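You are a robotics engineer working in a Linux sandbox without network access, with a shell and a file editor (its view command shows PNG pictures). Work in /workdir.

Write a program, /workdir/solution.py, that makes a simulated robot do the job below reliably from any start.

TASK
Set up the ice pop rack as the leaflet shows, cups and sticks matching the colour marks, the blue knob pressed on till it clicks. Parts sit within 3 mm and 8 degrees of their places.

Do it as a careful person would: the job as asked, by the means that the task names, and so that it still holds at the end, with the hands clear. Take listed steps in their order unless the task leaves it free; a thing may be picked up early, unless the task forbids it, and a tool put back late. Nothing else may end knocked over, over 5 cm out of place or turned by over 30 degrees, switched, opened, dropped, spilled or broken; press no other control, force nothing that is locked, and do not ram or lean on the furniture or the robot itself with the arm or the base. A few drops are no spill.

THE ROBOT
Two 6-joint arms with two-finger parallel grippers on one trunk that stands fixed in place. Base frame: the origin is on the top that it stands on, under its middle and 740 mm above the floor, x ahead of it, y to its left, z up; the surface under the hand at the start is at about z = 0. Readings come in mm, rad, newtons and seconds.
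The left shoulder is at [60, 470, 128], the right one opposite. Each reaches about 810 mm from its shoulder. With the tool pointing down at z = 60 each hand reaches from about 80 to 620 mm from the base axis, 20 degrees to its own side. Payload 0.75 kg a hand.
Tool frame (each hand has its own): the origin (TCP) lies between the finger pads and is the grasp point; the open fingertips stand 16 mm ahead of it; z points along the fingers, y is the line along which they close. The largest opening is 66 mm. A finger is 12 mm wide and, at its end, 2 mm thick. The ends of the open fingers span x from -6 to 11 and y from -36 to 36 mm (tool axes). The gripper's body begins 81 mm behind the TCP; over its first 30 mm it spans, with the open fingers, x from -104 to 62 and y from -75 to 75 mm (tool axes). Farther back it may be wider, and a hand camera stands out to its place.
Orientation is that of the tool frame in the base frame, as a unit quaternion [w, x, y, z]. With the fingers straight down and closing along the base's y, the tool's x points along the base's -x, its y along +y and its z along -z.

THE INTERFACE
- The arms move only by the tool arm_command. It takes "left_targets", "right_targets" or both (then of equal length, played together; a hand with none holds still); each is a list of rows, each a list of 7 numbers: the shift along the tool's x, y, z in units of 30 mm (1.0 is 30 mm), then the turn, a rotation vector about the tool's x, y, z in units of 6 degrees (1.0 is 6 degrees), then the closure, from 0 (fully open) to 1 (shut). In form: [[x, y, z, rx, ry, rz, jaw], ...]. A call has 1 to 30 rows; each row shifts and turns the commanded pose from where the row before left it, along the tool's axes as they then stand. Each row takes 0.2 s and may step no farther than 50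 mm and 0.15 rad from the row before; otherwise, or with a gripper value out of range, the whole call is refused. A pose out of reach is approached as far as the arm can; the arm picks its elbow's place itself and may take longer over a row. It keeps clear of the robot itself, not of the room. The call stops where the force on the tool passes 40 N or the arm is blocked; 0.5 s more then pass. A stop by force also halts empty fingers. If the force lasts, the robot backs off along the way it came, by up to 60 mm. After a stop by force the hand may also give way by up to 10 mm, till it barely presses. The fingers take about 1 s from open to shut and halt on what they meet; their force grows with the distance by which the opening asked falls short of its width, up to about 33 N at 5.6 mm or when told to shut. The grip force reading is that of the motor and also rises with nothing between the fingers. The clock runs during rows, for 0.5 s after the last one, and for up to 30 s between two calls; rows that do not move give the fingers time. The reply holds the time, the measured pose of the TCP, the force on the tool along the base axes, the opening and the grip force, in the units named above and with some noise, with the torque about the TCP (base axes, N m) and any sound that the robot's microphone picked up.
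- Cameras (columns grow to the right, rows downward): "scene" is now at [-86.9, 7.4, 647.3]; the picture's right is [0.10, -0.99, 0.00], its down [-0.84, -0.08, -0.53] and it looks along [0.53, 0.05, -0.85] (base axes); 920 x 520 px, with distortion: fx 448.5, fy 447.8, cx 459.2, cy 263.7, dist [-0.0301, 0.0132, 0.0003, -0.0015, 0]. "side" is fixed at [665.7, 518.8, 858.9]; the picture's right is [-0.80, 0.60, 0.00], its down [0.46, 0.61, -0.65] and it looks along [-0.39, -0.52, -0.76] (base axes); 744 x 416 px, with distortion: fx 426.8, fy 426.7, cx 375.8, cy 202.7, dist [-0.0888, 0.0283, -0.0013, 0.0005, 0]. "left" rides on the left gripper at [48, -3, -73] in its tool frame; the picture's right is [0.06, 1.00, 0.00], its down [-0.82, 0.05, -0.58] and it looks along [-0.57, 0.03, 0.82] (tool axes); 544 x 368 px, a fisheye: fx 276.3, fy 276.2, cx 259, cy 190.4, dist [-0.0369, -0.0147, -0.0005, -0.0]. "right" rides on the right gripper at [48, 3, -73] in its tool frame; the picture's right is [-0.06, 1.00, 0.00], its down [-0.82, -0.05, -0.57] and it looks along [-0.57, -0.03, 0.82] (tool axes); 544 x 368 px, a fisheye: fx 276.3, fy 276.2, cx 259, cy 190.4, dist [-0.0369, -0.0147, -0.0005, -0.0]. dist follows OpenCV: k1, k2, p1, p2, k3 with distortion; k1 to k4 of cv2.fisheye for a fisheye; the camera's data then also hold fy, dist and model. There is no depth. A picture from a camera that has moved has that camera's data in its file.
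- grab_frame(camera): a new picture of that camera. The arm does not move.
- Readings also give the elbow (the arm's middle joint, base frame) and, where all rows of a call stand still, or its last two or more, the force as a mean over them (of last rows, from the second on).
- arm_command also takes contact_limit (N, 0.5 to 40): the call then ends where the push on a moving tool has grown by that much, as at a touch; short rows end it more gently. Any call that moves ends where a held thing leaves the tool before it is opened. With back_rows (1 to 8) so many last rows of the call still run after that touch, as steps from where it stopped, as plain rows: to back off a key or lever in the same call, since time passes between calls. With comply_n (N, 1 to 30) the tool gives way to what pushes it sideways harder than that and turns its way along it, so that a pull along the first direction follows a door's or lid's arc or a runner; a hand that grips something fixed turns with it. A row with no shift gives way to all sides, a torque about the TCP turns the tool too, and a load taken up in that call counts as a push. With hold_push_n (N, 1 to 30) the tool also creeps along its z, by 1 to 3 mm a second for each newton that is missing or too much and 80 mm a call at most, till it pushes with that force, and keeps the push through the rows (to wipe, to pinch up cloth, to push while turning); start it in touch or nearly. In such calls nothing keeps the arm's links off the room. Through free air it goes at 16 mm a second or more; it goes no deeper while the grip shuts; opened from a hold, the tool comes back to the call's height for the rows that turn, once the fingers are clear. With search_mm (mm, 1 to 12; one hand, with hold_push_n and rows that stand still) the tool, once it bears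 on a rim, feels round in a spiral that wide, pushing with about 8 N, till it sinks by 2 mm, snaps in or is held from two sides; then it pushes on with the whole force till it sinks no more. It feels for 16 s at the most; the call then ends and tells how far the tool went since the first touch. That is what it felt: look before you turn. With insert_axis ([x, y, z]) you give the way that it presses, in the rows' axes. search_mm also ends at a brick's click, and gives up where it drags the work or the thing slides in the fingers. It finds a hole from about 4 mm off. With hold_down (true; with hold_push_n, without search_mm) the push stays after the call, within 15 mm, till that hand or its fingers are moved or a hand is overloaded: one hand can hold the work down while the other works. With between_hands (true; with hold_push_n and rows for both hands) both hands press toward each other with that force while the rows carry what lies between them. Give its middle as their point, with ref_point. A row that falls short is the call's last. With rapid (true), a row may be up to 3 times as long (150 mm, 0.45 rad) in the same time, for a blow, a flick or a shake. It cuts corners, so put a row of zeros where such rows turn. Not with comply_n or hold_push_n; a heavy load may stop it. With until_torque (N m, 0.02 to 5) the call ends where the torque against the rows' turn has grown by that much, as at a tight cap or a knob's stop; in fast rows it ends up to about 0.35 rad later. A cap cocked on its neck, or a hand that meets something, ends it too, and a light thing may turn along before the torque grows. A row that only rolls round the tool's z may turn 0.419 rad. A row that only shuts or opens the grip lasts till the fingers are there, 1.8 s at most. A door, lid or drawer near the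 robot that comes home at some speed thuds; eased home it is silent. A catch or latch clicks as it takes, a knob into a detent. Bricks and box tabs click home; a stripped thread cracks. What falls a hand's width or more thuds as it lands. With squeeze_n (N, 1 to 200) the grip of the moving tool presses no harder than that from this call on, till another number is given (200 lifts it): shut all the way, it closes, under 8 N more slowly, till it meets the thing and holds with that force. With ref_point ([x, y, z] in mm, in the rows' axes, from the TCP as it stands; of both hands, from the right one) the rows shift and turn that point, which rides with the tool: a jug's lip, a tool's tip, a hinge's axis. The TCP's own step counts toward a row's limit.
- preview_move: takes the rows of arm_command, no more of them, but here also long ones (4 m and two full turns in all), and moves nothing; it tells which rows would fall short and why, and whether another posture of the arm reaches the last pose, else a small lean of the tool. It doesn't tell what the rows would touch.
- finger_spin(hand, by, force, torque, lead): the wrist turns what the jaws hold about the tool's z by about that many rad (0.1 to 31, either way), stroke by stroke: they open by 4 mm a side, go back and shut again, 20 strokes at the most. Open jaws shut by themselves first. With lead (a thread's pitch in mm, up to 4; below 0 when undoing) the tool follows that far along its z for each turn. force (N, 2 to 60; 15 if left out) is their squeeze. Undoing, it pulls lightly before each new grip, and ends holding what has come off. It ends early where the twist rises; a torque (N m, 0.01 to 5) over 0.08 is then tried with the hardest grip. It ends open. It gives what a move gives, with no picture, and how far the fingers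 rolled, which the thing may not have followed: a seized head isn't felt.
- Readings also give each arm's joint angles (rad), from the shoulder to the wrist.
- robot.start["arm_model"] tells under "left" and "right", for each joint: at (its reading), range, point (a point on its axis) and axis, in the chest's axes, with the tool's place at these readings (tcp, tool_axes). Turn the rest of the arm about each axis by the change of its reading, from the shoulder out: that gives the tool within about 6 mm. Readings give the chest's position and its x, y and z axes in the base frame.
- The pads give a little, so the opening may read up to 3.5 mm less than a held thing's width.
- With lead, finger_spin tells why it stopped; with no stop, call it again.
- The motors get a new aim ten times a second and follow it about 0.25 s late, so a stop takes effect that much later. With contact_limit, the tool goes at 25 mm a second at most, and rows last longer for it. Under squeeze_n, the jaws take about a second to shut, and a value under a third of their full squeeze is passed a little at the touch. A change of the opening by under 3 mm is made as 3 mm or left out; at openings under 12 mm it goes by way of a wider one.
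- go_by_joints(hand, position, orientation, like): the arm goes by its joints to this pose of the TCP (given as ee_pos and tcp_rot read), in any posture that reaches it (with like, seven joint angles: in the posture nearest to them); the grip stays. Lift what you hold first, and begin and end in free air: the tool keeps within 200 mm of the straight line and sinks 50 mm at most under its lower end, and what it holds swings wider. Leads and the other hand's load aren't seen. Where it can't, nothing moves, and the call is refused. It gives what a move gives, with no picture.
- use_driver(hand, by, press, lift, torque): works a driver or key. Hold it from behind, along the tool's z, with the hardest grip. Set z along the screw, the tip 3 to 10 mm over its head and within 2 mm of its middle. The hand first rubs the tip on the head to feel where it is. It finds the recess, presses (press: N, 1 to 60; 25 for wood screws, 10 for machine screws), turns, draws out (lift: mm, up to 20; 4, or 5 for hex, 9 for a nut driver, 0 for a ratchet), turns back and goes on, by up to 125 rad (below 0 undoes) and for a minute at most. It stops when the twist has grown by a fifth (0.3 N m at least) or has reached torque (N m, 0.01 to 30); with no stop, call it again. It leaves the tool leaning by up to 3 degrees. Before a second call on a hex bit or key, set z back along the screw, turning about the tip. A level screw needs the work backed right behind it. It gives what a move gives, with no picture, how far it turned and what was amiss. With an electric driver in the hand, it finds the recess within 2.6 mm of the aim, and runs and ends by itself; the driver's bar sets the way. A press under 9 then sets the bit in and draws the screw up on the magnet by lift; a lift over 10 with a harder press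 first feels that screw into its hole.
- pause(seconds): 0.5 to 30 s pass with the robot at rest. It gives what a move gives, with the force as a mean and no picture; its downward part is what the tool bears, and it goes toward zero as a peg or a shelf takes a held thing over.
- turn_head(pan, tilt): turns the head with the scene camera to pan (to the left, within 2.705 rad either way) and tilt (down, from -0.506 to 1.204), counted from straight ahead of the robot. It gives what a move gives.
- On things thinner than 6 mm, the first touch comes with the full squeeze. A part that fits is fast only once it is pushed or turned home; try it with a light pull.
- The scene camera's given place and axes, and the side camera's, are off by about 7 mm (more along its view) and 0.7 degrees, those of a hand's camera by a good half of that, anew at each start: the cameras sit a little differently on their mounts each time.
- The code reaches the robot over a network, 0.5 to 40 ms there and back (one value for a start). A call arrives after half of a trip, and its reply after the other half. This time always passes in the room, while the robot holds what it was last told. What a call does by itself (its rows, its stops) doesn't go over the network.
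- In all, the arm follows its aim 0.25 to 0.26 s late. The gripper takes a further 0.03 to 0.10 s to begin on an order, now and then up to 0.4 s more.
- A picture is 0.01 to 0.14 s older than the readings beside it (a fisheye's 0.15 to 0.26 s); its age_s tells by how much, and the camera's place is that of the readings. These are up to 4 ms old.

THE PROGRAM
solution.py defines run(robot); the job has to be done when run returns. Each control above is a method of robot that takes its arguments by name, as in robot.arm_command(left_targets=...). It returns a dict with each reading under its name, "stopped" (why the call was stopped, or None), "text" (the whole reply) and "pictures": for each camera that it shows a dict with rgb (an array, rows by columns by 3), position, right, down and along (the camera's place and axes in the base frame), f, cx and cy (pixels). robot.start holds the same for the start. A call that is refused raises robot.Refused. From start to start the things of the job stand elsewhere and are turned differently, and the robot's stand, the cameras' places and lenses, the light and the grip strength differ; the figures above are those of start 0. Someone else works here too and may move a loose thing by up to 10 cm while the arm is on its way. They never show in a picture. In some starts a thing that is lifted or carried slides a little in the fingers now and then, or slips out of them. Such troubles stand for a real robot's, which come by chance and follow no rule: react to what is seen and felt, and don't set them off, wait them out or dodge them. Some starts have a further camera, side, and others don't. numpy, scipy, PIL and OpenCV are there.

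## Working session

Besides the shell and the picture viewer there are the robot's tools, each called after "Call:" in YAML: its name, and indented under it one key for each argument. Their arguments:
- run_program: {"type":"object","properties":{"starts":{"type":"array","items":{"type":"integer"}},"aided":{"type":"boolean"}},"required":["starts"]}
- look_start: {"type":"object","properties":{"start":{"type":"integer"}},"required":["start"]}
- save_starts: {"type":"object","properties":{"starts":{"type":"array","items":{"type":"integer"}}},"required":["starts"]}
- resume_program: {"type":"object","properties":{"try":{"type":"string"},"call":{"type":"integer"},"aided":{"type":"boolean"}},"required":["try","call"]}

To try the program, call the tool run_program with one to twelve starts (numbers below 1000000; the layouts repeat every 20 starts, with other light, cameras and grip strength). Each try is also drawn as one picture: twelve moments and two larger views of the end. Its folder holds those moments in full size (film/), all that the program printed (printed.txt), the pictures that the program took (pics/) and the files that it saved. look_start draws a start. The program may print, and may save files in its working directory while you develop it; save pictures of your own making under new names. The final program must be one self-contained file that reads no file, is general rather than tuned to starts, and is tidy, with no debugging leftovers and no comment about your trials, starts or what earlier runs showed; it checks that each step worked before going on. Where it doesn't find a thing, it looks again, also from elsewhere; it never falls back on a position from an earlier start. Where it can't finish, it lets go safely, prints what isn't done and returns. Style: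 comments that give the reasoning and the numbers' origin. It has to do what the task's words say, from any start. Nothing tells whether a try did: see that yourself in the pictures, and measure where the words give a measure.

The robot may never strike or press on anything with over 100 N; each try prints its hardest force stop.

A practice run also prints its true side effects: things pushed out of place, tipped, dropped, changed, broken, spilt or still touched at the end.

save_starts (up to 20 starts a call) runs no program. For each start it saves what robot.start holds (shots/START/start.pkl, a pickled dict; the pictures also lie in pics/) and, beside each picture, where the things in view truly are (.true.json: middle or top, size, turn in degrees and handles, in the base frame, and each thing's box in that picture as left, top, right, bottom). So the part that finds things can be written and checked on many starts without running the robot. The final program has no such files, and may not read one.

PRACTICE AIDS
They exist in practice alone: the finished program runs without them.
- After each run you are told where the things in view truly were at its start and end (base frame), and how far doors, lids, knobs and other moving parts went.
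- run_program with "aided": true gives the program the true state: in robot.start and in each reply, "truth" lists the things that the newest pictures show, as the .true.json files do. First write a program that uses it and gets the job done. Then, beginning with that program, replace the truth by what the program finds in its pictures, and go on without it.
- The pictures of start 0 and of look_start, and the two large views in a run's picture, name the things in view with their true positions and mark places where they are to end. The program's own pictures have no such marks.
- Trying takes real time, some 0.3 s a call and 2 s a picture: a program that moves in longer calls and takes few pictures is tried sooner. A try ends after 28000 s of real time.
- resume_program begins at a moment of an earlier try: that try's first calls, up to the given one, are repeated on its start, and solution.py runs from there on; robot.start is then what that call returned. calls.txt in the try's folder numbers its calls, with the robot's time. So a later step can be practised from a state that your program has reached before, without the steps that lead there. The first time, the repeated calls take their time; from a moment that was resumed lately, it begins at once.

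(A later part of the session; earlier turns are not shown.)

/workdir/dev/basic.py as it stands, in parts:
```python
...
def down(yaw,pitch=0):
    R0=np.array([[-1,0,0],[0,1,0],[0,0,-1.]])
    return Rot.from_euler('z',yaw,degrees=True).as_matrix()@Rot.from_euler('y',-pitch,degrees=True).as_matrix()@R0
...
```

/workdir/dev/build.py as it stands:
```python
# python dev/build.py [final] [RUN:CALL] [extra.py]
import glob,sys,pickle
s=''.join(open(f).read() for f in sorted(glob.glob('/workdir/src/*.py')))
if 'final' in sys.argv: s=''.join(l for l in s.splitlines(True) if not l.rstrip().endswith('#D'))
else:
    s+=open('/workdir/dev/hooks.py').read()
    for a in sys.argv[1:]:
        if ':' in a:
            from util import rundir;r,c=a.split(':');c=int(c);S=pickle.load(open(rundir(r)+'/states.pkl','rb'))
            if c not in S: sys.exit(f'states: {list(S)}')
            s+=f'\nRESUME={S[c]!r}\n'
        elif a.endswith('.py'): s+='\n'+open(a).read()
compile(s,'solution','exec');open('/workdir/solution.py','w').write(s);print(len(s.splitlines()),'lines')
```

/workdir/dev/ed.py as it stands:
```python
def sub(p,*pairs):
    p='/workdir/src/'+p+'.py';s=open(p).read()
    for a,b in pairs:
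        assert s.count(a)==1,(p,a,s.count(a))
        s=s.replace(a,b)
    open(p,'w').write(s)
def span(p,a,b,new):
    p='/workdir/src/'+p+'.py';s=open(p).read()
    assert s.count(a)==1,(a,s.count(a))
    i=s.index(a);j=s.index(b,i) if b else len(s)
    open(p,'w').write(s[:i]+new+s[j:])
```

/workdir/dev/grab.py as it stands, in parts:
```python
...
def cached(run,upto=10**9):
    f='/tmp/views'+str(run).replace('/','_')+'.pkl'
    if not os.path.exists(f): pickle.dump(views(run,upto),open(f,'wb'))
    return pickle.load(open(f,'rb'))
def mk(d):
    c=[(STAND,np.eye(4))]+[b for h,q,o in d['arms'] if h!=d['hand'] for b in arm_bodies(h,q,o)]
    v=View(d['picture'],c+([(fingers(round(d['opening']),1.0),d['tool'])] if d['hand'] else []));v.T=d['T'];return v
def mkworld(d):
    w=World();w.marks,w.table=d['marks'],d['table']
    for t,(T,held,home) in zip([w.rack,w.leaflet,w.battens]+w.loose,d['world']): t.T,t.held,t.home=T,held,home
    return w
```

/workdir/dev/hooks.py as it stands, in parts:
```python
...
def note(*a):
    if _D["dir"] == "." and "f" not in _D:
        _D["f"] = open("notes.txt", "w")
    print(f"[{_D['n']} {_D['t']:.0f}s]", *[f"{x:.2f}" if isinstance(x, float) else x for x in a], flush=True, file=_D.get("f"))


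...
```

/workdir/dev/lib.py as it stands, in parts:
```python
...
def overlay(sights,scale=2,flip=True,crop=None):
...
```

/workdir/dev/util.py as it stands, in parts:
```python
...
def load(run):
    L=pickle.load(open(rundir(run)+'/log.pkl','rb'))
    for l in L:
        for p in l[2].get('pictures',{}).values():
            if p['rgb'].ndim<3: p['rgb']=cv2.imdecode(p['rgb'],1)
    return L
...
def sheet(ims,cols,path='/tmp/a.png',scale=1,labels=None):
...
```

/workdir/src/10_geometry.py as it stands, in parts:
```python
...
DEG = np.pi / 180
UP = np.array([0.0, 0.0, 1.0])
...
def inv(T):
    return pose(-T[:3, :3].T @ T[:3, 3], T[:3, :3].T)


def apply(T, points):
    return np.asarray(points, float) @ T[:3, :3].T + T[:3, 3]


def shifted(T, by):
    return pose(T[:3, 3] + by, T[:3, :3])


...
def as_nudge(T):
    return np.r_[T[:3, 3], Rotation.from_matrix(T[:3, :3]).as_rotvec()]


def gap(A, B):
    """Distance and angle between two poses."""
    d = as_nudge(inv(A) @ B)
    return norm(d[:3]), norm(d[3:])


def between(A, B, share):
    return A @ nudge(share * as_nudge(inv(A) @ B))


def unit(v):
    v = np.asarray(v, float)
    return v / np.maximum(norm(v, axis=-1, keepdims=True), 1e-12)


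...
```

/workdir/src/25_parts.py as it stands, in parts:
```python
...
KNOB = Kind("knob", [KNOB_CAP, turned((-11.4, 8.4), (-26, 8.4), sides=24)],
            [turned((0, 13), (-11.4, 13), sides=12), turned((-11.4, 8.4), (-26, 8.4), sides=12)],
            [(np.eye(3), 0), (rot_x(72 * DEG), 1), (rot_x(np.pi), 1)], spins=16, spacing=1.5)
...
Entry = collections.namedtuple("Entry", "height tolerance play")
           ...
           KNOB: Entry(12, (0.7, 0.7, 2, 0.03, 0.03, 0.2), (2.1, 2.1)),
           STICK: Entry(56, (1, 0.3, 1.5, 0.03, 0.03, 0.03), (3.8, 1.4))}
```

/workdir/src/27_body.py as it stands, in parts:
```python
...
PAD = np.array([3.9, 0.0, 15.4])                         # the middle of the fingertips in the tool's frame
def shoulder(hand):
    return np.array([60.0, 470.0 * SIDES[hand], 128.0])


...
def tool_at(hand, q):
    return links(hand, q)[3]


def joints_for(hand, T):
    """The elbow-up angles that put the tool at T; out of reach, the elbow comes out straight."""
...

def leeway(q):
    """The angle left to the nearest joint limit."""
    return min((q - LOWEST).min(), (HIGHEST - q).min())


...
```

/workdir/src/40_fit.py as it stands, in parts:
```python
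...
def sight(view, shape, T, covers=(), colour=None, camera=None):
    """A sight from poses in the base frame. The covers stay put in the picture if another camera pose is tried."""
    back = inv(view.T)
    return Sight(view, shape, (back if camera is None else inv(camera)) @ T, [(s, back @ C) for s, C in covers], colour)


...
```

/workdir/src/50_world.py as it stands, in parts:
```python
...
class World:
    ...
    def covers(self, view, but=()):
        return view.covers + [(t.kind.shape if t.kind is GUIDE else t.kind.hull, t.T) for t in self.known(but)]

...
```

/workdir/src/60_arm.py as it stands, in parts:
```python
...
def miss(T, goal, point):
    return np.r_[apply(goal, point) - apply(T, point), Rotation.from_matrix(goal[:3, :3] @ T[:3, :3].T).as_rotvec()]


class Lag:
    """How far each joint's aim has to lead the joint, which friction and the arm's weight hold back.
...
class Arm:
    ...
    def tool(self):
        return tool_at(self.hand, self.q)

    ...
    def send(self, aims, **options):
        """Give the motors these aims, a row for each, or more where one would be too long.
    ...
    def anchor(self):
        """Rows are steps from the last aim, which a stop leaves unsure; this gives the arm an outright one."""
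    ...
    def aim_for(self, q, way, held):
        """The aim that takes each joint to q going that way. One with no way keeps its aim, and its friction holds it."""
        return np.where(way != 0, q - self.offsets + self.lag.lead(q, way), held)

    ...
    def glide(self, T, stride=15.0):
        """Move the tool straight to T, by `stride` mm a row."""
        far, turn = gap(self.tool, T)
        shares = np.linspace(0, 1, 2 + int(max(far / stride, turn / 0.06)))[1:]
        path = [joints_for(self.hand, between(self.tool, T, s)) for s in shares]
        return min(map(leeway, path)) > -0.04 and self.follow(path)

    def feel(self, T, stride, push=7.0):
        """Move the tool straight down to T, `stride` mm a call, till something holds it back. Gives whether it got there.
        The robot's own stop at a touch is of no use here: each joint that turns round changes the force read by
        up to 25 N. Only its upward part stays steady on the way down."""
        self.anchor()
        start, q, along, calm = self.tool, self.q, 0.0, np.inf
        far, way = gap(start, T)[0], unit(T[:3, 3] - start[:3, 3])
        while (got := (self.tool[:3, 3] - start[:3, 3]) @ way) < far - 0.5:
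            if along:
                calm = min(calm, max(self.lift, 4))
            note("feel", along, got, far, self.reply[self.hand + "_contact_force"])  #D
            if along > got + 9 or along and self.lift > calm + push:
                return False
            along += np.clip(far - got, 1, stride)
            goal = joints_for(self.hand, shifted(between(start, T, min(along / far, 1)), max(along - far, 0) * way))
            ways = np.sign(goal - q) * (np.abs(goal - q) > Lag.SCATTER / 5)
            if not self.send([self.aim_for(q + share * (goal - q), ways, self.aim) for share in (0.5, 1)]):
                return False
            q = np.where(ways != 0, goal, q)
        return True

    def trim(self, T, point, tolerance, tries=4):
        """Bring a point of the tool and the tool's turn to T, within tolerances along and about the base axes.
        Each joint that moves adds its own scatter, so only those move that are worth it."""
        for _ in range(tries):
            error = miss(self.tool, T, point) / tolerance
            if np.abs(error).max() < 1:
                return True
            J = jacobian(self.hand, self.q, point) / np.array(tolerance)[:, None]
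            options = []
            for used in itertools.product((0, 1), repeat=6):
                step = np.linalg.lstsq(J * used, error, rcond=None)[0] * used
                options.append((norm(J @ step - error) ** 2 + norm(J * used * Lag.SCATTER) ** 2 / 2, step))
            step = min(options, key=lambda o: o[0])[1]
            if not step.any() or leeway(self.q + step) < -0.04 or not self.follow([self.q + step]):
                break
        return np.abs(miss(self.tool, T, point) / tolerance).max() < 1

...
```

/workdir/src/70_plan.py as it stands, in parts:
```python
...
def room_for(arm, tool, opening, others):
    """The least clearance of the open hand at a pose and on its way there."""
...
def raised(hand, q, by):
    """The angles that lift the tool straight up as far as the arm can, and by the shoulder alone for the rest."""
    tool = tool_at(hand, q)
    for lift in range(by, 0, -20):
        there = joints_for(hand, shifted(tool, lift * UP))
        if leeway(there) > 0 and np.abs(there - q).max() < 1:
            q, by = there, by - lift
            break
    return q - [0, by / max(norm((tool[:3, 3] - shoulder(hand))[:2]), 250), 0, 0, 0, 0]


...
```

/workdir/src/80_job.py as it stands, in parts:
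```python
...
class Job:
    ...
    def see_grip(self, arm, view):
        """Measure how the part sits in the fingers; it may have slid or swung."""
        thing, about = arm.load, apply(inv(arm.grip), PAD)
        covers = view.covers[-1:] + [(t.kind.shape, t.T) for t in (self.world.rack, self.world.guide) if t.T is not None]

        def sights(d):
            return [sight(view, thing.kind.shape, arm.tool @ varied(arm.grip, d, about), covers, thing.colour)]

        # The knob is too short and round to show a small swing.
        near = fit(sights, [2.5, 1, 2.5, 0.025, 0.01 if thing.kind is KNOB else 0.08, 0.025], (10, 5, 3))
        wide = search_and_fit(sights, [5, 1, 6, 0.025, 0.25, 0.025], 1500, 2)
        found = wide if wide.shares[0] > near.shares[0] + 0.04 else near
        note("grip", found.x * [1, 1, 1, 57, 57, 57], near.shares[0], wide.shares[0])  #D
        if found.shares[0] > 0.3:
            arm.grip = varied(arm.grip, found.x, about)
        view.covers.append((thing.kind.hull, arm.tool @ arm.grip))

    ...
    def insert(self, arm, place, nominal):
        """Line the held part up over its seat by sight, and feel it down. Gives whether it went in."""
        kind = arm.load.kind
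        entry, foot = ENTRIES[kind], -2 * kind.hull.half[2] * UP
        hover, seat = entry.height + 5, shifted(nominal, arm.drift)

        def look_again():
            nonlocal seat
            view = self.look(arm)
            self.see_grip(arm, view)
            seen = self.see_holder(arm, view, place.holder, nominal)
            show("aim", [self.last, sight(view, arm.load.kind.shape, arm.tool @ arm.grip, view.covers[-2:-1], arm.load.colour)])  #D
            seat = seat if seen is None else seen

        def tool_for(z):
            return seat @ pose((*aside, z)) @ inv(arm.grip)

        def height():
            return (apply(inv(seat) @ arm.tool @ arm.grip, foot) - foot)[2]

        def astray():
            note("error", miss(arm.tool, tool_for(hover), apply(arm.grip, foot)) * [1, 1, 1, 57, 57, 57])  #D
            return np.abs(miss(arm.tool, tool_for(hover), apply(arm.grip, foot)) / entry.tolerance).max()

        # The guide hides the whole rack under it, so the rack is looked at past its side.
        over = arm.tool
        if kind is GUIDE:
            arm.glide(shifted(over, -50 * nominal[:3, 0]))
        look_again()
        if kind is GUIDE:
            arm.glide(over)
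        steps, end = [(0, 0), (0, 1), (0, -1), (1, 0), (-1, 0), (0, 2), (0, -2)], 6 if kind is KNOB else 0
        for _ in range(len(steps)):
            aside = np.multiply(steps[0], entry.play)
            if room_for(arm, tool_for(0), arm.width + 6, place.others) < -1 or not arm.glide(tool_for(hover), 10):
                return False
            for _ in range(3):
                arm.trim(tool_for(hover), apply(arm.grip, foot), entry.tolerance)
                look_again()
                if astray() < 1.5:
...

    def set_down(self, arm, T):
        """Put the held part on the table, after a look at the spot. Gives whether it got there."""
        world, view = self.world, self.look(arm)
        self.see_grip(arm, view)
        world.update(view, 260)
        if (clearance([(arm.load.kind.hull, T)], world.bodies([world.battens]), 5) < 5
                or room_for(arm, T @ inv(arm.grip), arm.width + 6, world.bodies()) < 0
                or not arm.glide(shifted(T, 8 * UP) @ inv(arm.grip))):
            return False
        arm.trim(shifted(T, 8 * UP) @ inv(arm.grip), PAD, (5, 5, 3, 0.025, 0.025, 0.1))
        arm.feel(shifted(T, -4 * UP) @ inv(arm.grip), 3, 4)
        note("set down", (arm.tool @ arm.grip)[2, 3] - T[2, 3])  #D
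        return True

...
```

```bash
cd /workdir/dev; cat > /tmp/e1.py <<'EOF'
import sys; sys.path.insert(0,'/workdir/dev')
from ed import *
span('60_arm','    def feel(self, T, stride','    def trim(','''    def feel(self, T, stride, push=7.0):
        """Move the tool straight down to T, `stride` mm a call, till something holds it back. Gives whether it got there."""
        start, far = self.tool, gap(self.tool, T)[0]
        way = unit(T[:3, 3] - start[:3, 3])
        return self.grope(lambda s: joints_for(self.hand, shifted(between(start, T, min(s / far, 1)), max(s - far, 0) * way)),
                          way, far, stride, push)

    def dip(self, by):
        """Like feel, but by the shoulder alone. Friction keeps the other joints where they are, so the tool strays
        by half a mm, not by three; and its arc is nearly upright, since the work lies about as high as the shoulder."""
        start = self.q
        return self.grope(lambda s: swung(self.hand, start, -s), -UP, by, 4, 7)

    def grope(self, track, way, far, stride, push):
        """Follow track(mm) -> angles till the tool has gone `far` along `way`, or bears `push` N more.
        The robot's own stop at a touch is of no use here: each joint that turns round changes the force read by
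        up to 25 N. Only its upward part stays steady on the way down."""
        self.anchor()
        start, q, along, calm = self.tool[:3, 3], self.q, 0.0, np.inf
        while (got := (self.tool[:3, 3] - start) @ way) < far - 0.5:
            if along:
                calm = min(calm, max(self.lift, 4))
            note("feel", along, got, far, self.tool[:3, 3] - start, self.reply[self.hand + "_contact_force"])  #D
            if along > got + 9 or along and self.lift > calm + push:
                return False
            along += np.clip(far - got, 1, stride)
            goal = track(along)
            ways = np.sign(goal - q) * (np.abs(goal - q) > Lag.SCATTER / 5)
            if not self.send([self.aim_for(q + share * (goal - q), ways, self.aim) for share in (0.5, 1)]):
                return False
            q = np.where(ways != 0, goal, q)
        return True

''')
sub('27_body',('''def leeway(q):''','''def swung(hand, q, by):
    """The angles that lift the tool by about so much with the shoulder alone."""
    return q - [0, by / max(norm((tool_at(hand, q)[:3, 3] - shoulder(hand))[:2]), 250), 0, 0, 0, 0]


def leeway(q):'''))
sub('70_plan',('''    return q - [0, by / max(norm((tool[:3, 3] - shoulder(hand))[:2]), 250), 0, 0, 0, 0]
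''','''    return swung(hand, q, by)
'''))
sub('25_parts',('STICK: Entry(56, (1, 0.3, 1.5, 0.03, 0.03, 0.03)','STICK: Entry(56, (1, 0.4, 3, 0.03, 0.03, 0.03)'))
sub('80_job',('''        hover, seat = entry.height + 5, shifted(nominal, arm.drift)
''','''        seat = shifted(nominal, arm.drift)
'''),
('''        def height():
            return (apply(inv(seat)''','''        def hover():
            """Where the shoulder's arc through the mouth of the seat begins; from 10 mm up the foot doesn't hide it."""
            return tool_at(arm.hand, swung(arm.hand, joints_for(arm.hand, tool_for(entry.height - 2)), 12))

        def height():
            return (apply(inv(seat)'''),
('''            note("error", miss(arm.tool, tool_for(hover), apply(arm.grip, foot)) * [1, 1, 1, 57, 57, 57])  #D
            return np.abs(miss(arm.tool, tool_for(hover), apply(arm.grip, foot)) / entry.tolerance).max()
''','''            note("error", miss(arm.tool, hover(), apply(arm.grip, foot)) * [1, 1, 1, 57, 57, 57])  #D
            return np.abs(miss(arm.tool, hover(), apply(arm.grip, foot)) / entry.tolerance).max()
'''))
span('80_job','        steps, end = [(0, 0), (0, 1)','    def set_down','''        steps = [(0, 0), (0, 1), (0, -1), (1, 0), (-1, 0), (0, 0), (0, 2), (0, -2)]
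        end = 6 if kind is KNOB else 0   # the knob stops short: it has to be pressed
        for _ in range(len(steps)):
            aside = np.multiply(steps[0], entry.play)
            if room_for(arm, tool_for(0), arm.width + 6, place.others) < -1 or not arm.glide(hover(), 10):
                return False
            for _ in range(3):
                arm.trim(hover(), apply(arm.grip, foot), entry.tolerance, 6)
                look_again()
                if astray() < 1.5:
                    break
            if arm.dip(height() - max(entry.height - 8, end + 2)):
                note("dipped", apply(inv(seat) @ arm.tool @ arm.grip, foot) - foot, arm.reply[arm.hand + "_contact_force"])  #D
                for goal, stride in ((end + 8, 12), (end, 4)):
                    if height() > goal + 1 and not arm.feel(tool_for(goal), stride):
                        break
                    note("down", apply(inv(seat) @ arm.tool @ arm.grip, foot) - foot, arm.reply[arm.hand + "_contact_force"])  #D
            if height() > end + 4:
                note("held back", apply(inv(seat) @ arm.tool @ arm.grip, foot) - foot, arm.reply[arm.hand + "_contact_force"])  #D
                look_again()   # it may be home all the same, if it has slid down in the fingers
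            if height() < end + 4:
                return True
            if height() > entry.height - 8:
                steps.pop(0)
            arm.glide(shifted(arm.tool, (entry.height + 10 - height()) * UP), 10)
        return False

''')
EOF
python /tmp/e1.py; python build.py; cat t_hover.py | head -40; cat replay.py lib.py; ls /tmp/views*
```

```text
2062 lines
# python t_hover.py RUN/START ... : redo each hover search offline and compare with the truth
from grab import *
import time
def truth_of(d,thing):
    tr=[t for t in d['truth'] or [] if t['name'].endswith(thing.kind.name) and (thing.kind not in (CUP,STICK) or t['name'].startswith(thing.colour))]
    return tr
if __name__=='__main__':
  for run in sys.argv[1:]:
    V=cached(run);keys=sorted(V);prev=None
    for n in keys:
        d=V[n]
        first=d['caller']=='take' and not (prev is not None and V[prev]['caller']=='take' and n-prev==2);prev=n
        if not first: continue
        v=mk(d);w=mkworld(d);thing=w.loose[d['handled']];old=thing.middle;t0=time.time()
        w.seek(v,thing)
        if thing.T is None: print(run,n,thing,'LOST');continue
        tr=min(truth_of(d,thing),key=lambda t:norm(thing.middle-t['centre']),default=None)
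        print(run,n,thing,thing.middle,f'tilt {tilt(thing.T)/DEG:.0f}',*([thing.middle-tr['centre'],tr['tilt']] if tr else []),f'{time.time()-t0:.1f}s',[str(t) for t in w.loose if t.T is None])
from lib import *
from lib import _D
class End(BaseException): pass
class Replay:
    class Refused(Exception): pass
    def __init__(s,run,upto=10**9):
        s.L=load(run);s.start=s.L[0][2];s.i=0;s.upto=upto
    def __getattr__(s,n):
        def f(**k):
            s.i+=1
            if s.i>=len(s.L) or s.i>s.upto: raise End('end')
            m,kk,r,_=s.L[s.i]
            if m!=n: raise End(f'differs at {s.i}: {n} vs {m}')
            if 'refused' in r: raise s.Refused(r['refused'])
            return r
        return f
def replay(run,upto=10**9,dir=None):
    _D['dir']=dir
    job=Job(dev_begin(Replay(run,upto)))
    try: job.work()
    except (End,Unfinished) as e: print('ENDED',repr(e))
    return job
import os; os.environ["OPENBLAS_NUM_THREADS"]="1"
import glob as _g
for _f in sorted(_g.glob('/workdir/src/*.py')): exec(compile(open(_f).read(),_f,'exec'))
exec(open('/workdir/dev/hooks.py').read());_D['dir']=None
from util import *
np.set_printoptions(suppress=True,linewidth=200,precision=2)
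def overlay(sights,scale=2,flip=True,crop=None):
    v=sights[0][0];im=cv2.resize(v.rgb,None,fx=scale,fy=scale,interpolation=cv2.INTER_CUBIC)
    for s in sights:
        e=Edges(s,3)
        if not len(e.points): continue
        g,b=e.choose(s.seen,1.0)
        for p,bb in zip(e.start,b):
            cv2.circle(im,tuple(int(round(x)) for x in ((p+.5)*scale-.5)*8),7,(255,0,255) if bb<.3 else (0,0,255),-1,cv2.LINE_AA,3)
    if crop is not None: im=im[max(0,int(crop[1]*scale)):int(crop[3]*scale),max(0,int(crop[0]*scale)):int(crop[2]*scale)]
    return im[::-1,::-1] if flip and v.fisheye else im
def painted(v):
    col=dict(table=(0,90,90),pale=(220,220,220),wood=(150,90,20),red=(255,0,0),yellow=(255,255,0),green=(0,255,0),blue=(0,80,255))
    return sum(v.paint(c)[...,None]*np.array(k) for c,k in col.items()).clip(0,255).astype(np.uint8)
from basic import q2R
def read_pose(r,h): return pose(r[h+'_ee_pos'],Rotation.from_quat(np.roll(r[h+'_tcp_rot'],-1)).as_matrix())
def start(i): return pickle.load(open(f'/workdir/shots/{i}/start.pkl','rb'))
def truth(i):
    T={}
    for f in glob.glob(f'/workdir/shots/{i}/pics/*.true.json'):
        for t in json.load(open(f))['things']: T[(t['name'],tuple(t['centre']))]=t
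    return list(T.values())
/tmp/views10.pkl
/tmp/views11_1.pkl
/tmp/views11_15.pkl
/tmp/views13_0.pkl
/tmp/views13_13.pkl
/tmp/views13_16.pkl
/tmp/views13_3.pkl
/tmp/views13_4.pkl
/tmp/views13_5.pkl
/tmp/views13_6.pkl
/tmp/views13_7.pkl
```

```bash
cd /workdir; for s in 0 3 4 5 6 7 13 16; do echo == $s; awk '/=====/{name=$5" "$6} /\] grip/{l=$0; gsub(/[][]/," ",l); split(l,a," "); if (a[8]>3||a[8]<-3||a[4]>2||a[4]<-2||a[6]>2||a[6]<-2) print name, $0}' runs/013_start$s/printed.txt; done
```

```text
== 0
green cup [154 260s] grip [-2.06 -0.2   1.78 -1.05 -6.   -0.45] 0.55 0.55
green cup [157 262s] grip [ 1.78  0.26 -2.01  0.84  5.32  0.31] 0.62 0.62
knob [ [259 404s] grip [-2.16  0.01  1.   -0.27 -0.01 -0.01] 0.56 0.58
red stick [314 463s] grip [-1.25 -0.14  2.02  0.1   2.06  0.64] 0.72 0.73
== 3
yellow cup [79 180s] grip [ 0.34 -0.12 -0.58 -1.08  3.16  0.1 ] 0.59 0.60
== 4
red cup [31 94s] grip [-0.29 -0.02 -0.79  0.15 -3.02  0.17] 0.76 0.76
knob [413.64 [291 445s] grip [-0.09 -0.02  0.78  0.25 -3.91 -0.06] 0.64 0.72
== 5
yellow cup [167 289s] grip [ 1.3  -0.02  4.41  0.8   1.    0.43] 0.32 0.58
green cup [197 329s] grip [-0.46  0.08  5.38 -0.69  0.35 -0.22] 0.60 0.60
== 6
yellow cup [87 164s] grip [-2.83 -0.29  2.32 -0.41 -9.7  -0.42] 0.64 0.64
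yellow cup [96 172s] grip [ 2.62  0.63 -3.91  0.59  9.06  0.33] 0.63 0.70
knob [ [315 460s] grip [ 0.17 -0.03 -0.91  0.11 -3.26  0.01] 0.47 0.53
== 7
== 13
green cup [194 322s] grip [ 0.07  0.02  5.64 -0.06  0.43  0.16] 0.57 0.57
== 16
green cup [89 165s] grip [ 0.23  0.08  6.63 -0.61 -0.09 -0.31] 0.35 0.70
```

```bash
cd /workdir/dev; cat > t_grip.py <<'EOF'
# python t_grip.py RUN/START call ... : redo see_grip offline and draw it
from grab import *
ims=[]
for run,n in zip(sys.argv[1::2],map(int,sys.argv[2::2])):
    d=cached(run)[n];v=mk(d);w=mkworld(d)
    job=Job.__new__(Job);job.world=w
    class A: pass
    a=A();a.load=next(t for t in w.loose if t.held);a.grip=d['grip'];a.tool=d['tool']
    cov=v.covers[-1:]
    ims.append(overlay([sight(v,a.load.kind.shape,a.tool@a.grip,cov,a.load.colour)],3,crop=(130,60,400,330)))
    job.see_grip(a,v)
    ims.append(overlay([sight(v,a.load.kind.shape,a.tool@a.grip,cov,a.load.colour)],3,crop=(130,60,400,330)))
sheet(ims,2)
EOF
python t_grip.py 13/0 154 13/6 87
```

```text
[0 0s] grip [-0.14  0.07  0.06 -0.05 -0.5  -0.14] 0.60 0.64
[0 0s] grip [-0.14  0.   -0.09 -0.02 -1.05 -0.12] 0.64 0.64
```

View /tmp/a.png

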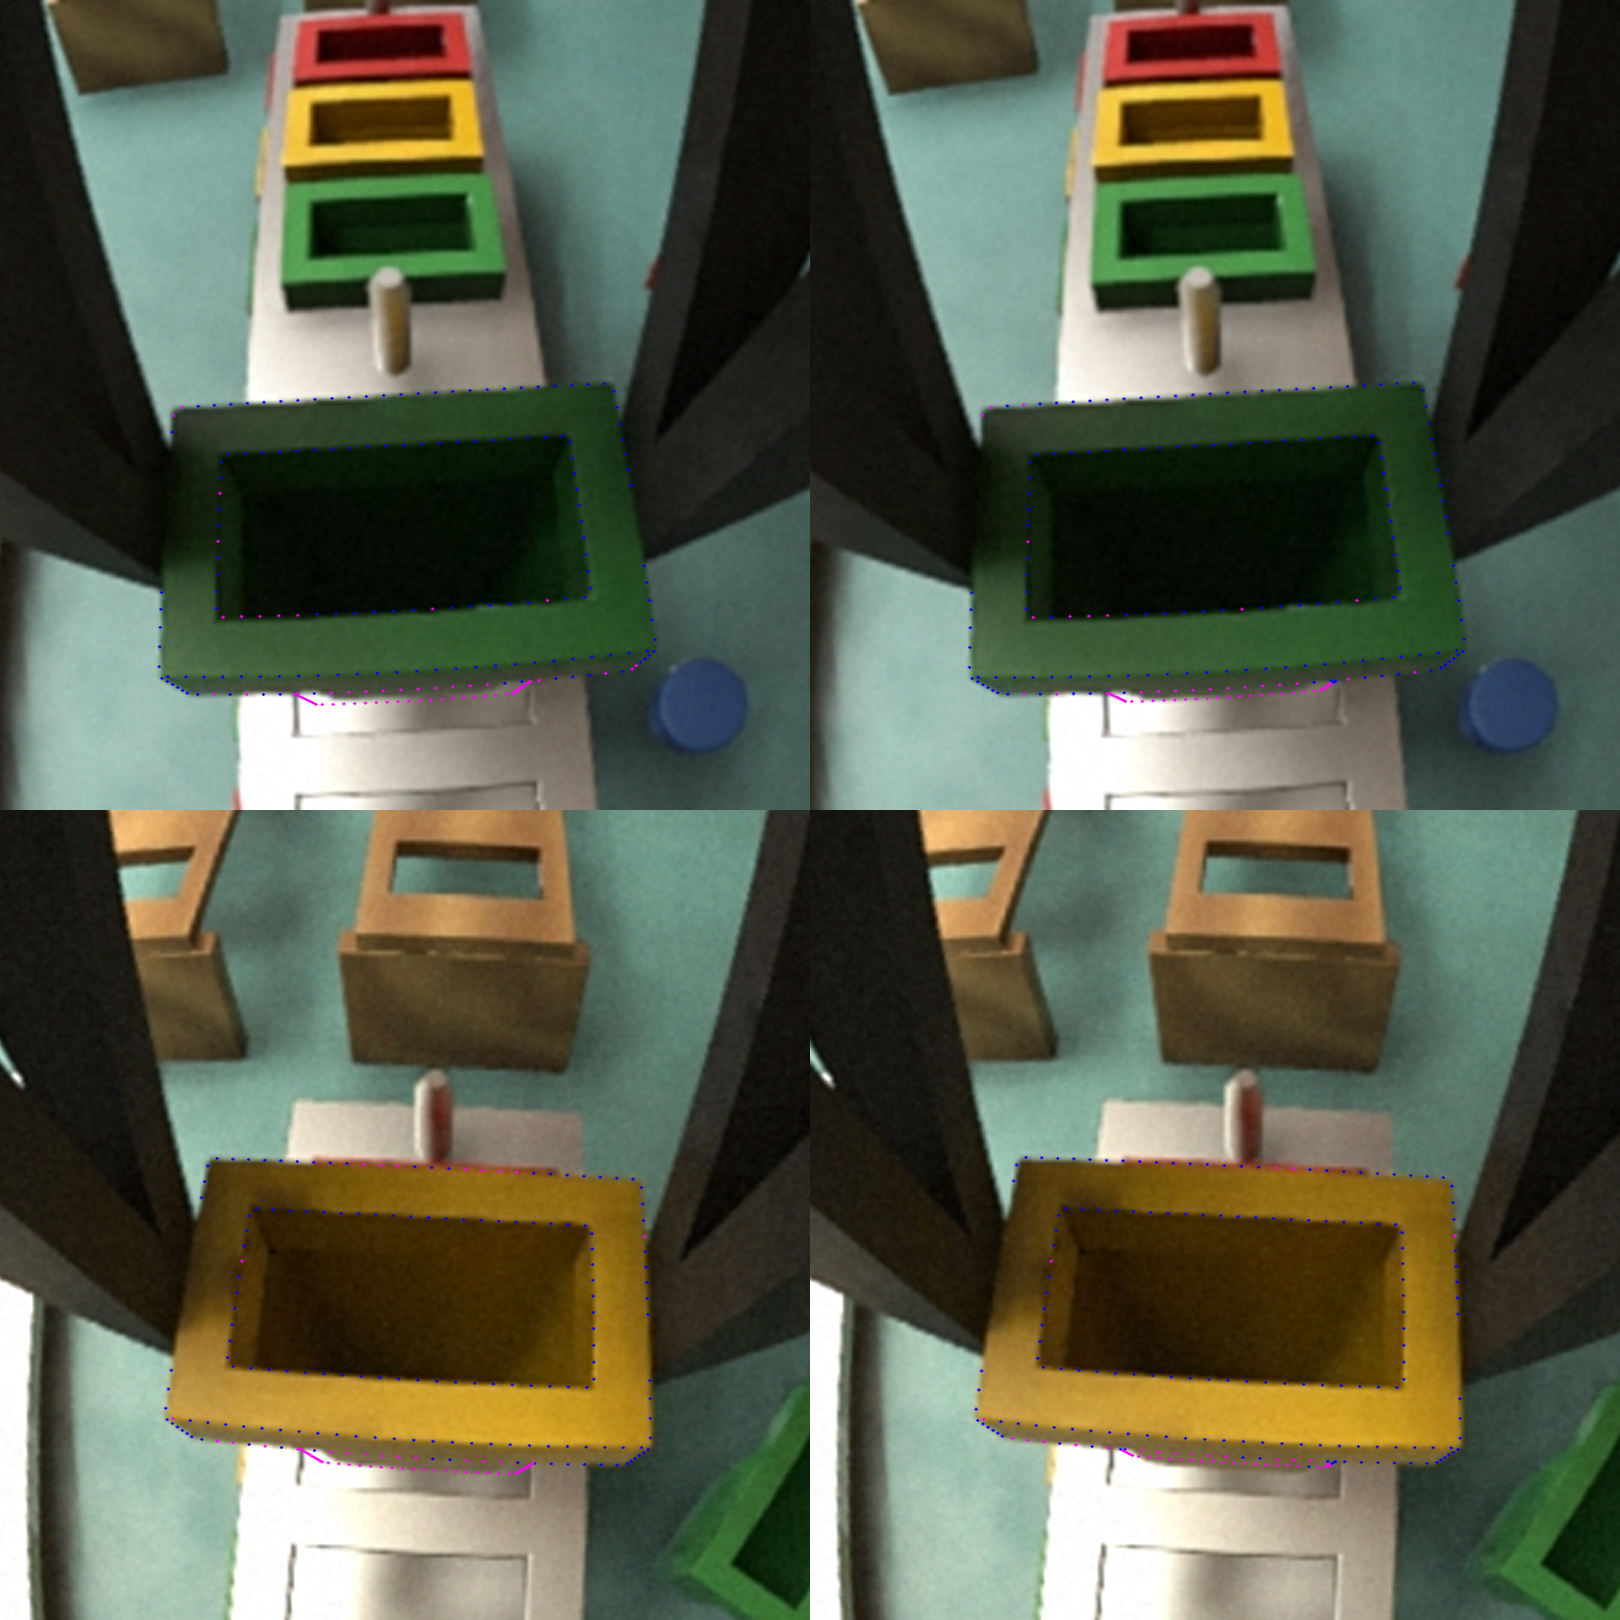

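```bash
cd /workdir/dev; cat > /tmp/e2.py <<'EOF'
import sys; sys.path.insert(0,'/workdir/dev')
from ed import *
sub('80_job',('0.01 if thing.kind is KNOB else 0.08','0.01 if thing.kind is KNOB else 0.03'),('wide.shares[0] > near.shares[0] + 0.04','wide.shares[0] > near.shares[0] + 0.1'))
EOF
python /tmp/e2.py; cat > t_grips.py <<'EOF'
# python t_grips.py RUN/START... : redo every see_grip offline, chained within a carry
from grab import *
import lib
for run in sys.argv[1:]:
    V=cached(run);grip=None;prev=None
    for n in sorted(V):
        d=V[n]
        if d['grip'] is None: grip=None;continue
        if d['caller'] not in ('look_again','set_down'): continue
        v=mk(d);w=mkworld(d);job=Job.__new__(Job);job.world=w
        class A: pass
        a=A();a.load=next(t for t in w.loose if t.held)
        if grip is None: first=grip=d['grip'];print('\n',run,n,a.load,end=': ')
        a.grip=grip;a.tool=d['tool'];lib.note=lambda *a:None
        job.see_grip(a,v);grip=a.grip
        x=as_nudge(grip@inv(first));p=apply(grip,apply(inv(first),PAD))-PAD
        print(f'({p[0]:.1f} {p[2]:.1f} {x[4]/DEG:.1f})',end=' ')
EOF
python t_grips.py 13/0 13/4 13/5 13/6 13/13 13/16
```

```text
 13/0 32 the red cup: (0.0 -0.5 0.6) (0.1 -0.6 0.6) 
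 13/0 62 the yellow cup: (0.1 -0.3 0.9) (0.0 -0.2 0.9) 
 13/0 90 the green cup: (-0.9 0.2 -1.5) (-0.9 0.2 -1.5) 
 13/0 117 the yellow cup: (-0.3 -0.3 0.2) (-0.1 -0.5 0.2) 
 13/0 149 the green cup: (-0.1 -0.3 1.7) (-0.1 -0.3 1.8) (-0.0 -0.4 1.6) (-0.1 -0.3 1.7) 
 13/0 188 the red cup: (-1.3 -0.5 0.0) 
 13/0 207 the red cup: (-0.6 -0.4 -0.1) (-0.6 -0.3 -0.1) 
 13/0 234 the guide: (-0.0 0.1 -0.1) (0.0 0.1 -0.1) 
 13/0 259 the knob: (-2.1 0.9 -0.0) (-1.9 0.7 -0.0) 
 13/0 288 the red stick: (0.4 -0.8 -0.7) (0.6 -1.1 -0.3) (0.5 -0.7 -0.2) (0.3 -0.8 -0.3) (0.5 -0.9 -0.3) (0.5 -0.9 -0.5) 
 13/0 344 the yellow stick: (-0.6 -0.7 -0.7) (-0.7 -0.3 -0.3) 
 13/0 373 the green stick: (0.2 -0.6 0.2) (0.6 -1.4 -1.3) (0.3 -0.7 0.2) (0.2 -0.7 0.1) 
 13/0 413 the yellow stick: (-0.4 0.1 -0.5) (0.1 -0.9 -2.0) (0.3 -1.3 -2.4) (-0.2 -0.2 -0.6) 
 13/0 454 the green stick: (0.6 -1.0 -0.9) (0.6 -0.7 -0.4) (0.4 -0.3 0.5) (0.5 -0.7 -0.2) (0.7 -0.9 1.7) (0.8 -1.2 2.0) 
 13/0 500 the red stick: (0.4 -0.8 0.2) (0.4 -0.8 0.1) (0.4 -0.8 0.0) (0.3 -0.5 0.6) 
 13/4 31 the red cup: (-0.3 -0.8 -2.8) (-0.2 -0.9 -3.2) 
 13/4 60 the yellow cup: (0.1 -0.2 1.4) (-0.1 -0.1 -0.2) (-0.1 -0.1 -0.2) 
 13/4 90 the green cup: (-0.2 -0.4 -0.4) (-0.1 -0.4 -0.3) 
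 13/4 129 the yellow cup: (0.6 -0.6 0.3) (0.6 -0.6 0.3) 
 13/4 160 the green cup: (-0.3 -0.9 0.4) (-0.2 -0.9 1.3) 
 13/4 180 the green cup: (-0.7 -0.2 -0.4) (-0.7 -0.1 -0.1) 
 13/4 209 the red cup: (-0.3 -0.5 0.3) (-0.3 -0.5 0.2) 
 13/4 232 the red cup: (-0.2 -0.0 -0.2) (-0.3 0.1 -1.2) 
 13/4 262 the guide: (-0.1 -0.4 -0.2) (-0.1 -0.4 -0.2) 
 13/4 291 the knob: (-0.3 1.0 -1.1) (0.0 0.6 -1.8) (-0.1 0.8 -2.6) 
 13/4 319 the red stick: (-0.4 -1.6 -0.9) (-0.6 -1.5 -1.0) 
 13/4 346 the yellow stick: (-0.1 -0.2 -0.4) (-0.3 0.3 0.6) (-0.3 0.3 0.7) (-0.2 0.1 0.2) (-0.1 -0.3 -0.7) (-0.2 0.0 0.3) (-0.2 0.2 0.6) 
 13/4 404 the green stick: (-0.0 -0.3 -0.1) (0.0 -0.5 -0.7) 
 13/4 434 the yellow stick: (-0.7 0.3 -0.2) (-0.5 -0.0 -0.9) (-0.5 -0.2 -1.5) (-0.5 0.2 0.1) 
 13/4 473 the green stick: (-0.2 -0.1 -0.3) (0.1 -0.8 -1.1) (-0.1 -0.3 -0.2) (-0.1 -0.5 -1.0) 
 13/4 510 the red stick: (-0.9 -0.2 -0.6) (-1.1 0.4 0.5) (-1.1 0.4 0.6) (-1.0 0.3 0.3) 
 13/5 31 the red cup: (0.3 -0.9 1.5) (0.3 -0.9 1.4) 
 13/5 61 the yellow cup: (-0.9 -0.3 0.3) (-1.0 -0.1 0.4) 
 13/5 84 the yellow cup: (-1.3 -0.2 0.2) (-1.2 -0.2 0.5) 
 13/5 114 the green cup: (-1.0 -0.0 0.4) (-1.0 0.0 0.4) 
 13/5 136 the green cup: (-0.1 0.0 -0.1) (-0.1 0.1 0.1) 
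 13/5 167 the yellow cup: (1.2 4.6 1.0) (1.3 4.4 0.8) 
 13/5 197 the green cup: (-0.4 5.3 0.6) 
 13/5 217 the green cup: (0.0 -0.0 -0.0) (0.1 -0.0 0.3) 
 13/5 244 the red cup: (-0.2 -0.9 1.4) (-0.1 -0.9 1.2) 
 13/5 272 the guide: (-0.1 -0.4 0.1) (-0.1 -0.4 0.1) 
 13/5 300 the knob: (0.0 -0.4 -0.8) (0.3 -0.8 -1.5) (0.3 -0.8 -2.0) (0.4 -0.8 -2.1) 
 13/5 342 the red stick: (-0.2 0.2 0.1) (-0.2 0.0 -0.3) (0.3 -0.5 -0.4) (-0.2 0.0 -0.4) (0.3 -0.5 -0.2) (-0.2 -0.0 -0.6) 
 13/5 390 the yellow stick: (0.5 -0.9 0.3) (0.2 -0.2 0.1) (0.0 -0.0 0.2) 
 13/5 426 the green stick: (0.1 -0.9 0.0) (0.2 -1.2 -0.9) 
 13/5 458 the yellow stick: (-0.4 -0.2 -0.0) (-0.3 -0.2 0.4) (-0.3 -0.3 -0.2) (-0.5 0.1 0.6) 
 13/5 496 the green stick: (0.1 -0.7 -0.7) (0.2 -1.1 -1.4) (0.1 -0.7 -0.3) (0.1 -0.7 -0.9) 
 13/5 534 the red stick: (0.2 -0.2 0.9) (0.2 -0.2 1.0) (0.3 -0.4 0.8) (0.4 -0.4 0.8) 
 13/6 31 the red cup: (-0.6 -0.5 0.3) (-0.6 -0.4 0.6) 
 13/6 51 the red cup: (-0.4 -0.7 0.0) (-0.4 -0.6 0.1) 
 13/6 84 the yellow cup: (-0.6 -0.5 0.3) (-0.7 -0.6 -0.6) (-0.6 -0.6 0.0) (-0.6 -0.6 -0.0) (-0.6 -0.6 0.1) (-0.5 -0.7 0.3) (-0.6 -0.6 0.1) 
 13/6 139 the green cup: (-0.1 -0.0 -0.2) (-0.1 -0.1 -0.2) (-0.1 -0.2 -0.3) (-0.1 -0.1 -0.2) 
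 13/6 181 the yellow cup: (0.0 -0.8 -0.2) (0.1 -1.0 -0.1) 
 13/6 209 the green cup: (-0.1 -0.3 1.2) (-0.1 -0.3 1.3) 
 13/6 237 the red cup: (-0.2 -0.1 -0.5) 
 13/6 256 the red cup: (0.0 -0.3 -0.4) (0.0 -0.3 -0.3) 
 13/6 287 the guide: (-0.1 -0.2 0.0) (-0.2 -0.2 -0.0) 
 13/6 315 the knob: (-0.2 -0.3 -1.0) (0.2 -0.9 -1.8) 
 13/6 345 the red stick: (-0.6 0.5 0.4) (-0.1 -0.4 -1.1) (-0.0 -0.4 -0.6) (-0.0 -0.5 -1.1) 
 13/6 386 the yellow stick: (-0.5 -0.4 0.1) (-0.5 -0.5 -0.4) (-0.5 -0.3 0.4) (-0.6 -0.3 0.4) (-0.7 -0.2 -0.0) (-0.9 0.2 0.9) (-0.8 -0.0 -0.1) (-0.5 -0.4 -0.3) (-0.6 -0.2 0.1) (-0.6 -0.2 0.3) (-0.7 -0.1 0.5) (-0.6 -0.2 0.4) (-0.6 -0.2 0.1) (-0.3 -0.7 0.1) (-0.4 -0.6 -0.1) (-0.7 -0.1 0.5) (-1.4 0.9 0.8) (-0.8 -0.0 0.2) (-0.9 0.1 0.3) 
 13/6 496 the green stick: (0.1 -1.3 0.1) (0.3 -1.7 -0.9) (0.3 -1.7 -0.6) (0.3 -1.6 -0.5) (0.5 -2.2 -1.5) (0.1 -1.2 0.4) (0.2 -1.7 -0.6) (0.1 -1.3 0.5) 
 13/6 553 the yellow stick: (-0.5 -0.7 -0.4) (-0.4 -0.9 -0.9) (-0.4 -0.8 -0.4) (-0.4 -1.0 -1.1) 
 13/6 591 the green stick: (0.0 -0.8 -0.3) (0.3 -1.5 -1.7) (0.1 -0.9 -0.5) (0.1 -0.9 -0.6) 
 13/6 633 the red stick: (-0.5 -1.3 0.2) (-0.5 -1.2 0.1) (-0.6 -1.1 0.3) (-0.7 -0.7 1.3) 
 13/13 30 the red cup: (-0.8 -0.0 0.5) (-0.7 -0.2 0.5) 
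 13/13 59 the yellow cup: (-0.1 -0.6 -0.2) (-0.0 -0.6 -0.2) 
 13/13 93 the green cup: (0.3 -0.9 0.1) (0.3 -0.9 0.1) 
 13/13 113 the green cup: (-0.3 -0.3 0.4) (-0.3 -0.5 0.3) 
 13/13 143 the yellow cup: (0.0 -0.5 0.2) 
 13/13 163 the yellow cup: (-0.2 -0.5 0.8) (-0.2 -0.6 0.8) 
 13/13 194 the green cup: (0.1 5.7 0.4) (0.1 5.7 0.4) 
 13/13 223 the red cup: (-0.8 -0.9 -1.6) (-0.8 -0.9 0.2) 
 13/13 256 the guide: (-0.3 -0.2 -0.0) (-0.3 -0.2 -0.0) 
 13/13 285 the knob: (0.2 -0.1 -0.8) (0.3 -0.2 -1.0) 
 13/13 313 the red stick: (0.0 -0.3 0.8) (0.0 -0.3 1.1) (0.0 -0.5 0.3) (-0.0 -0.2 1.2) 
 13/13 352 the yellow stick: (-0.0 -0.3 -0.2) (0.3 -1.2 -0.2) (0.1 -0.7 -0.6) (0.4 -1.4 -1.7) (0.2 -0.9 -1.1) (0.2 -1.0 -1.4) (0.2 -0.9 -1.4) (0.3 -1.1 -1.6) 
 13/13 409 the green stick: (0.3 0.4 -0.3) (0.5 -0.1 -0.7) (0.5 -0.4 -1.5) (0.5 -0.2 -1.0) 
 13/13 452 the yellow stick: (-0.1 -0.4 0.6) (0.1 -0.9 -0.2) (0.2 -1.3 -0.9) (-0.0 -0.7 0.4) 
 13/13 488 the green stick: (0.1 -0.5 -0.7) (0.1 -0.8 -1.3) (0.0 -0.3 0.1) (0.1 -0.8 -1.3) (0.1 -0.7 -0.8) (0.0 -0.4 -0.4) (0.1 -0.4 -0.3) 
 13/13 533 the red stick: (-0.2 -0.7 -0.5) (-0.2 -1.0 -1.1) (-0.2 -0.4 0.1) (-0.2 -0.8 -0.7) 
 13/16 32 the red cup: (-0.3 -0.2 1.1) (-0.3 -0.2 1.1) 
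 13/16 62 the yellow cup: (-0.1 -0.3 0.1) (-0.3 -0.1 -1.2) 
 13/16 89 the green cup: (0.3 6.6 0.3) (0.3 6.5 -0.1) 
 13/16 120 the yellow cup: (-0.2 -0.5 -0.0) (-0.3 -0.4 0.0) 
 13/16 156 the green cup: (-0.6 -0.5 0.2) (-0.6 -0.4 0.4) 
 13/16 194 the red cup: (-0.7 -0.3 -0.3) (-1.0 0.1 -0.3) 
 13/16 225 the guide: (-0.0 0.1 -0.1) (0.1 0.0 -0.1) 
 13/16 254 the knob: (0.1 0.2 -1.0) (0.2 0.0 -1.4) 
 13/16 285 the red stick: (0.0 -1.2 -0.2) (0.3 -1.9 -1.2) (0.1 -1.4 -0.4) (0.2 -1.7 -1.0) (0.0 -1.0 0.6) (-0.1 -0.9 0.4) (-0.2 -0.5 0.9) (-0.1 -1.0 0.3) (0.0 -1.3 -0.2) 
```

```bash
cd /workdir/dev; python - <<'EOF'
from ed import *
sub('80_job',('0.01 if thing.kind is KNOB else 0.03','0.004 if thing.kind is KNOB else 0.03'))
EOF
python build.py
```

```text
2062 lines
```

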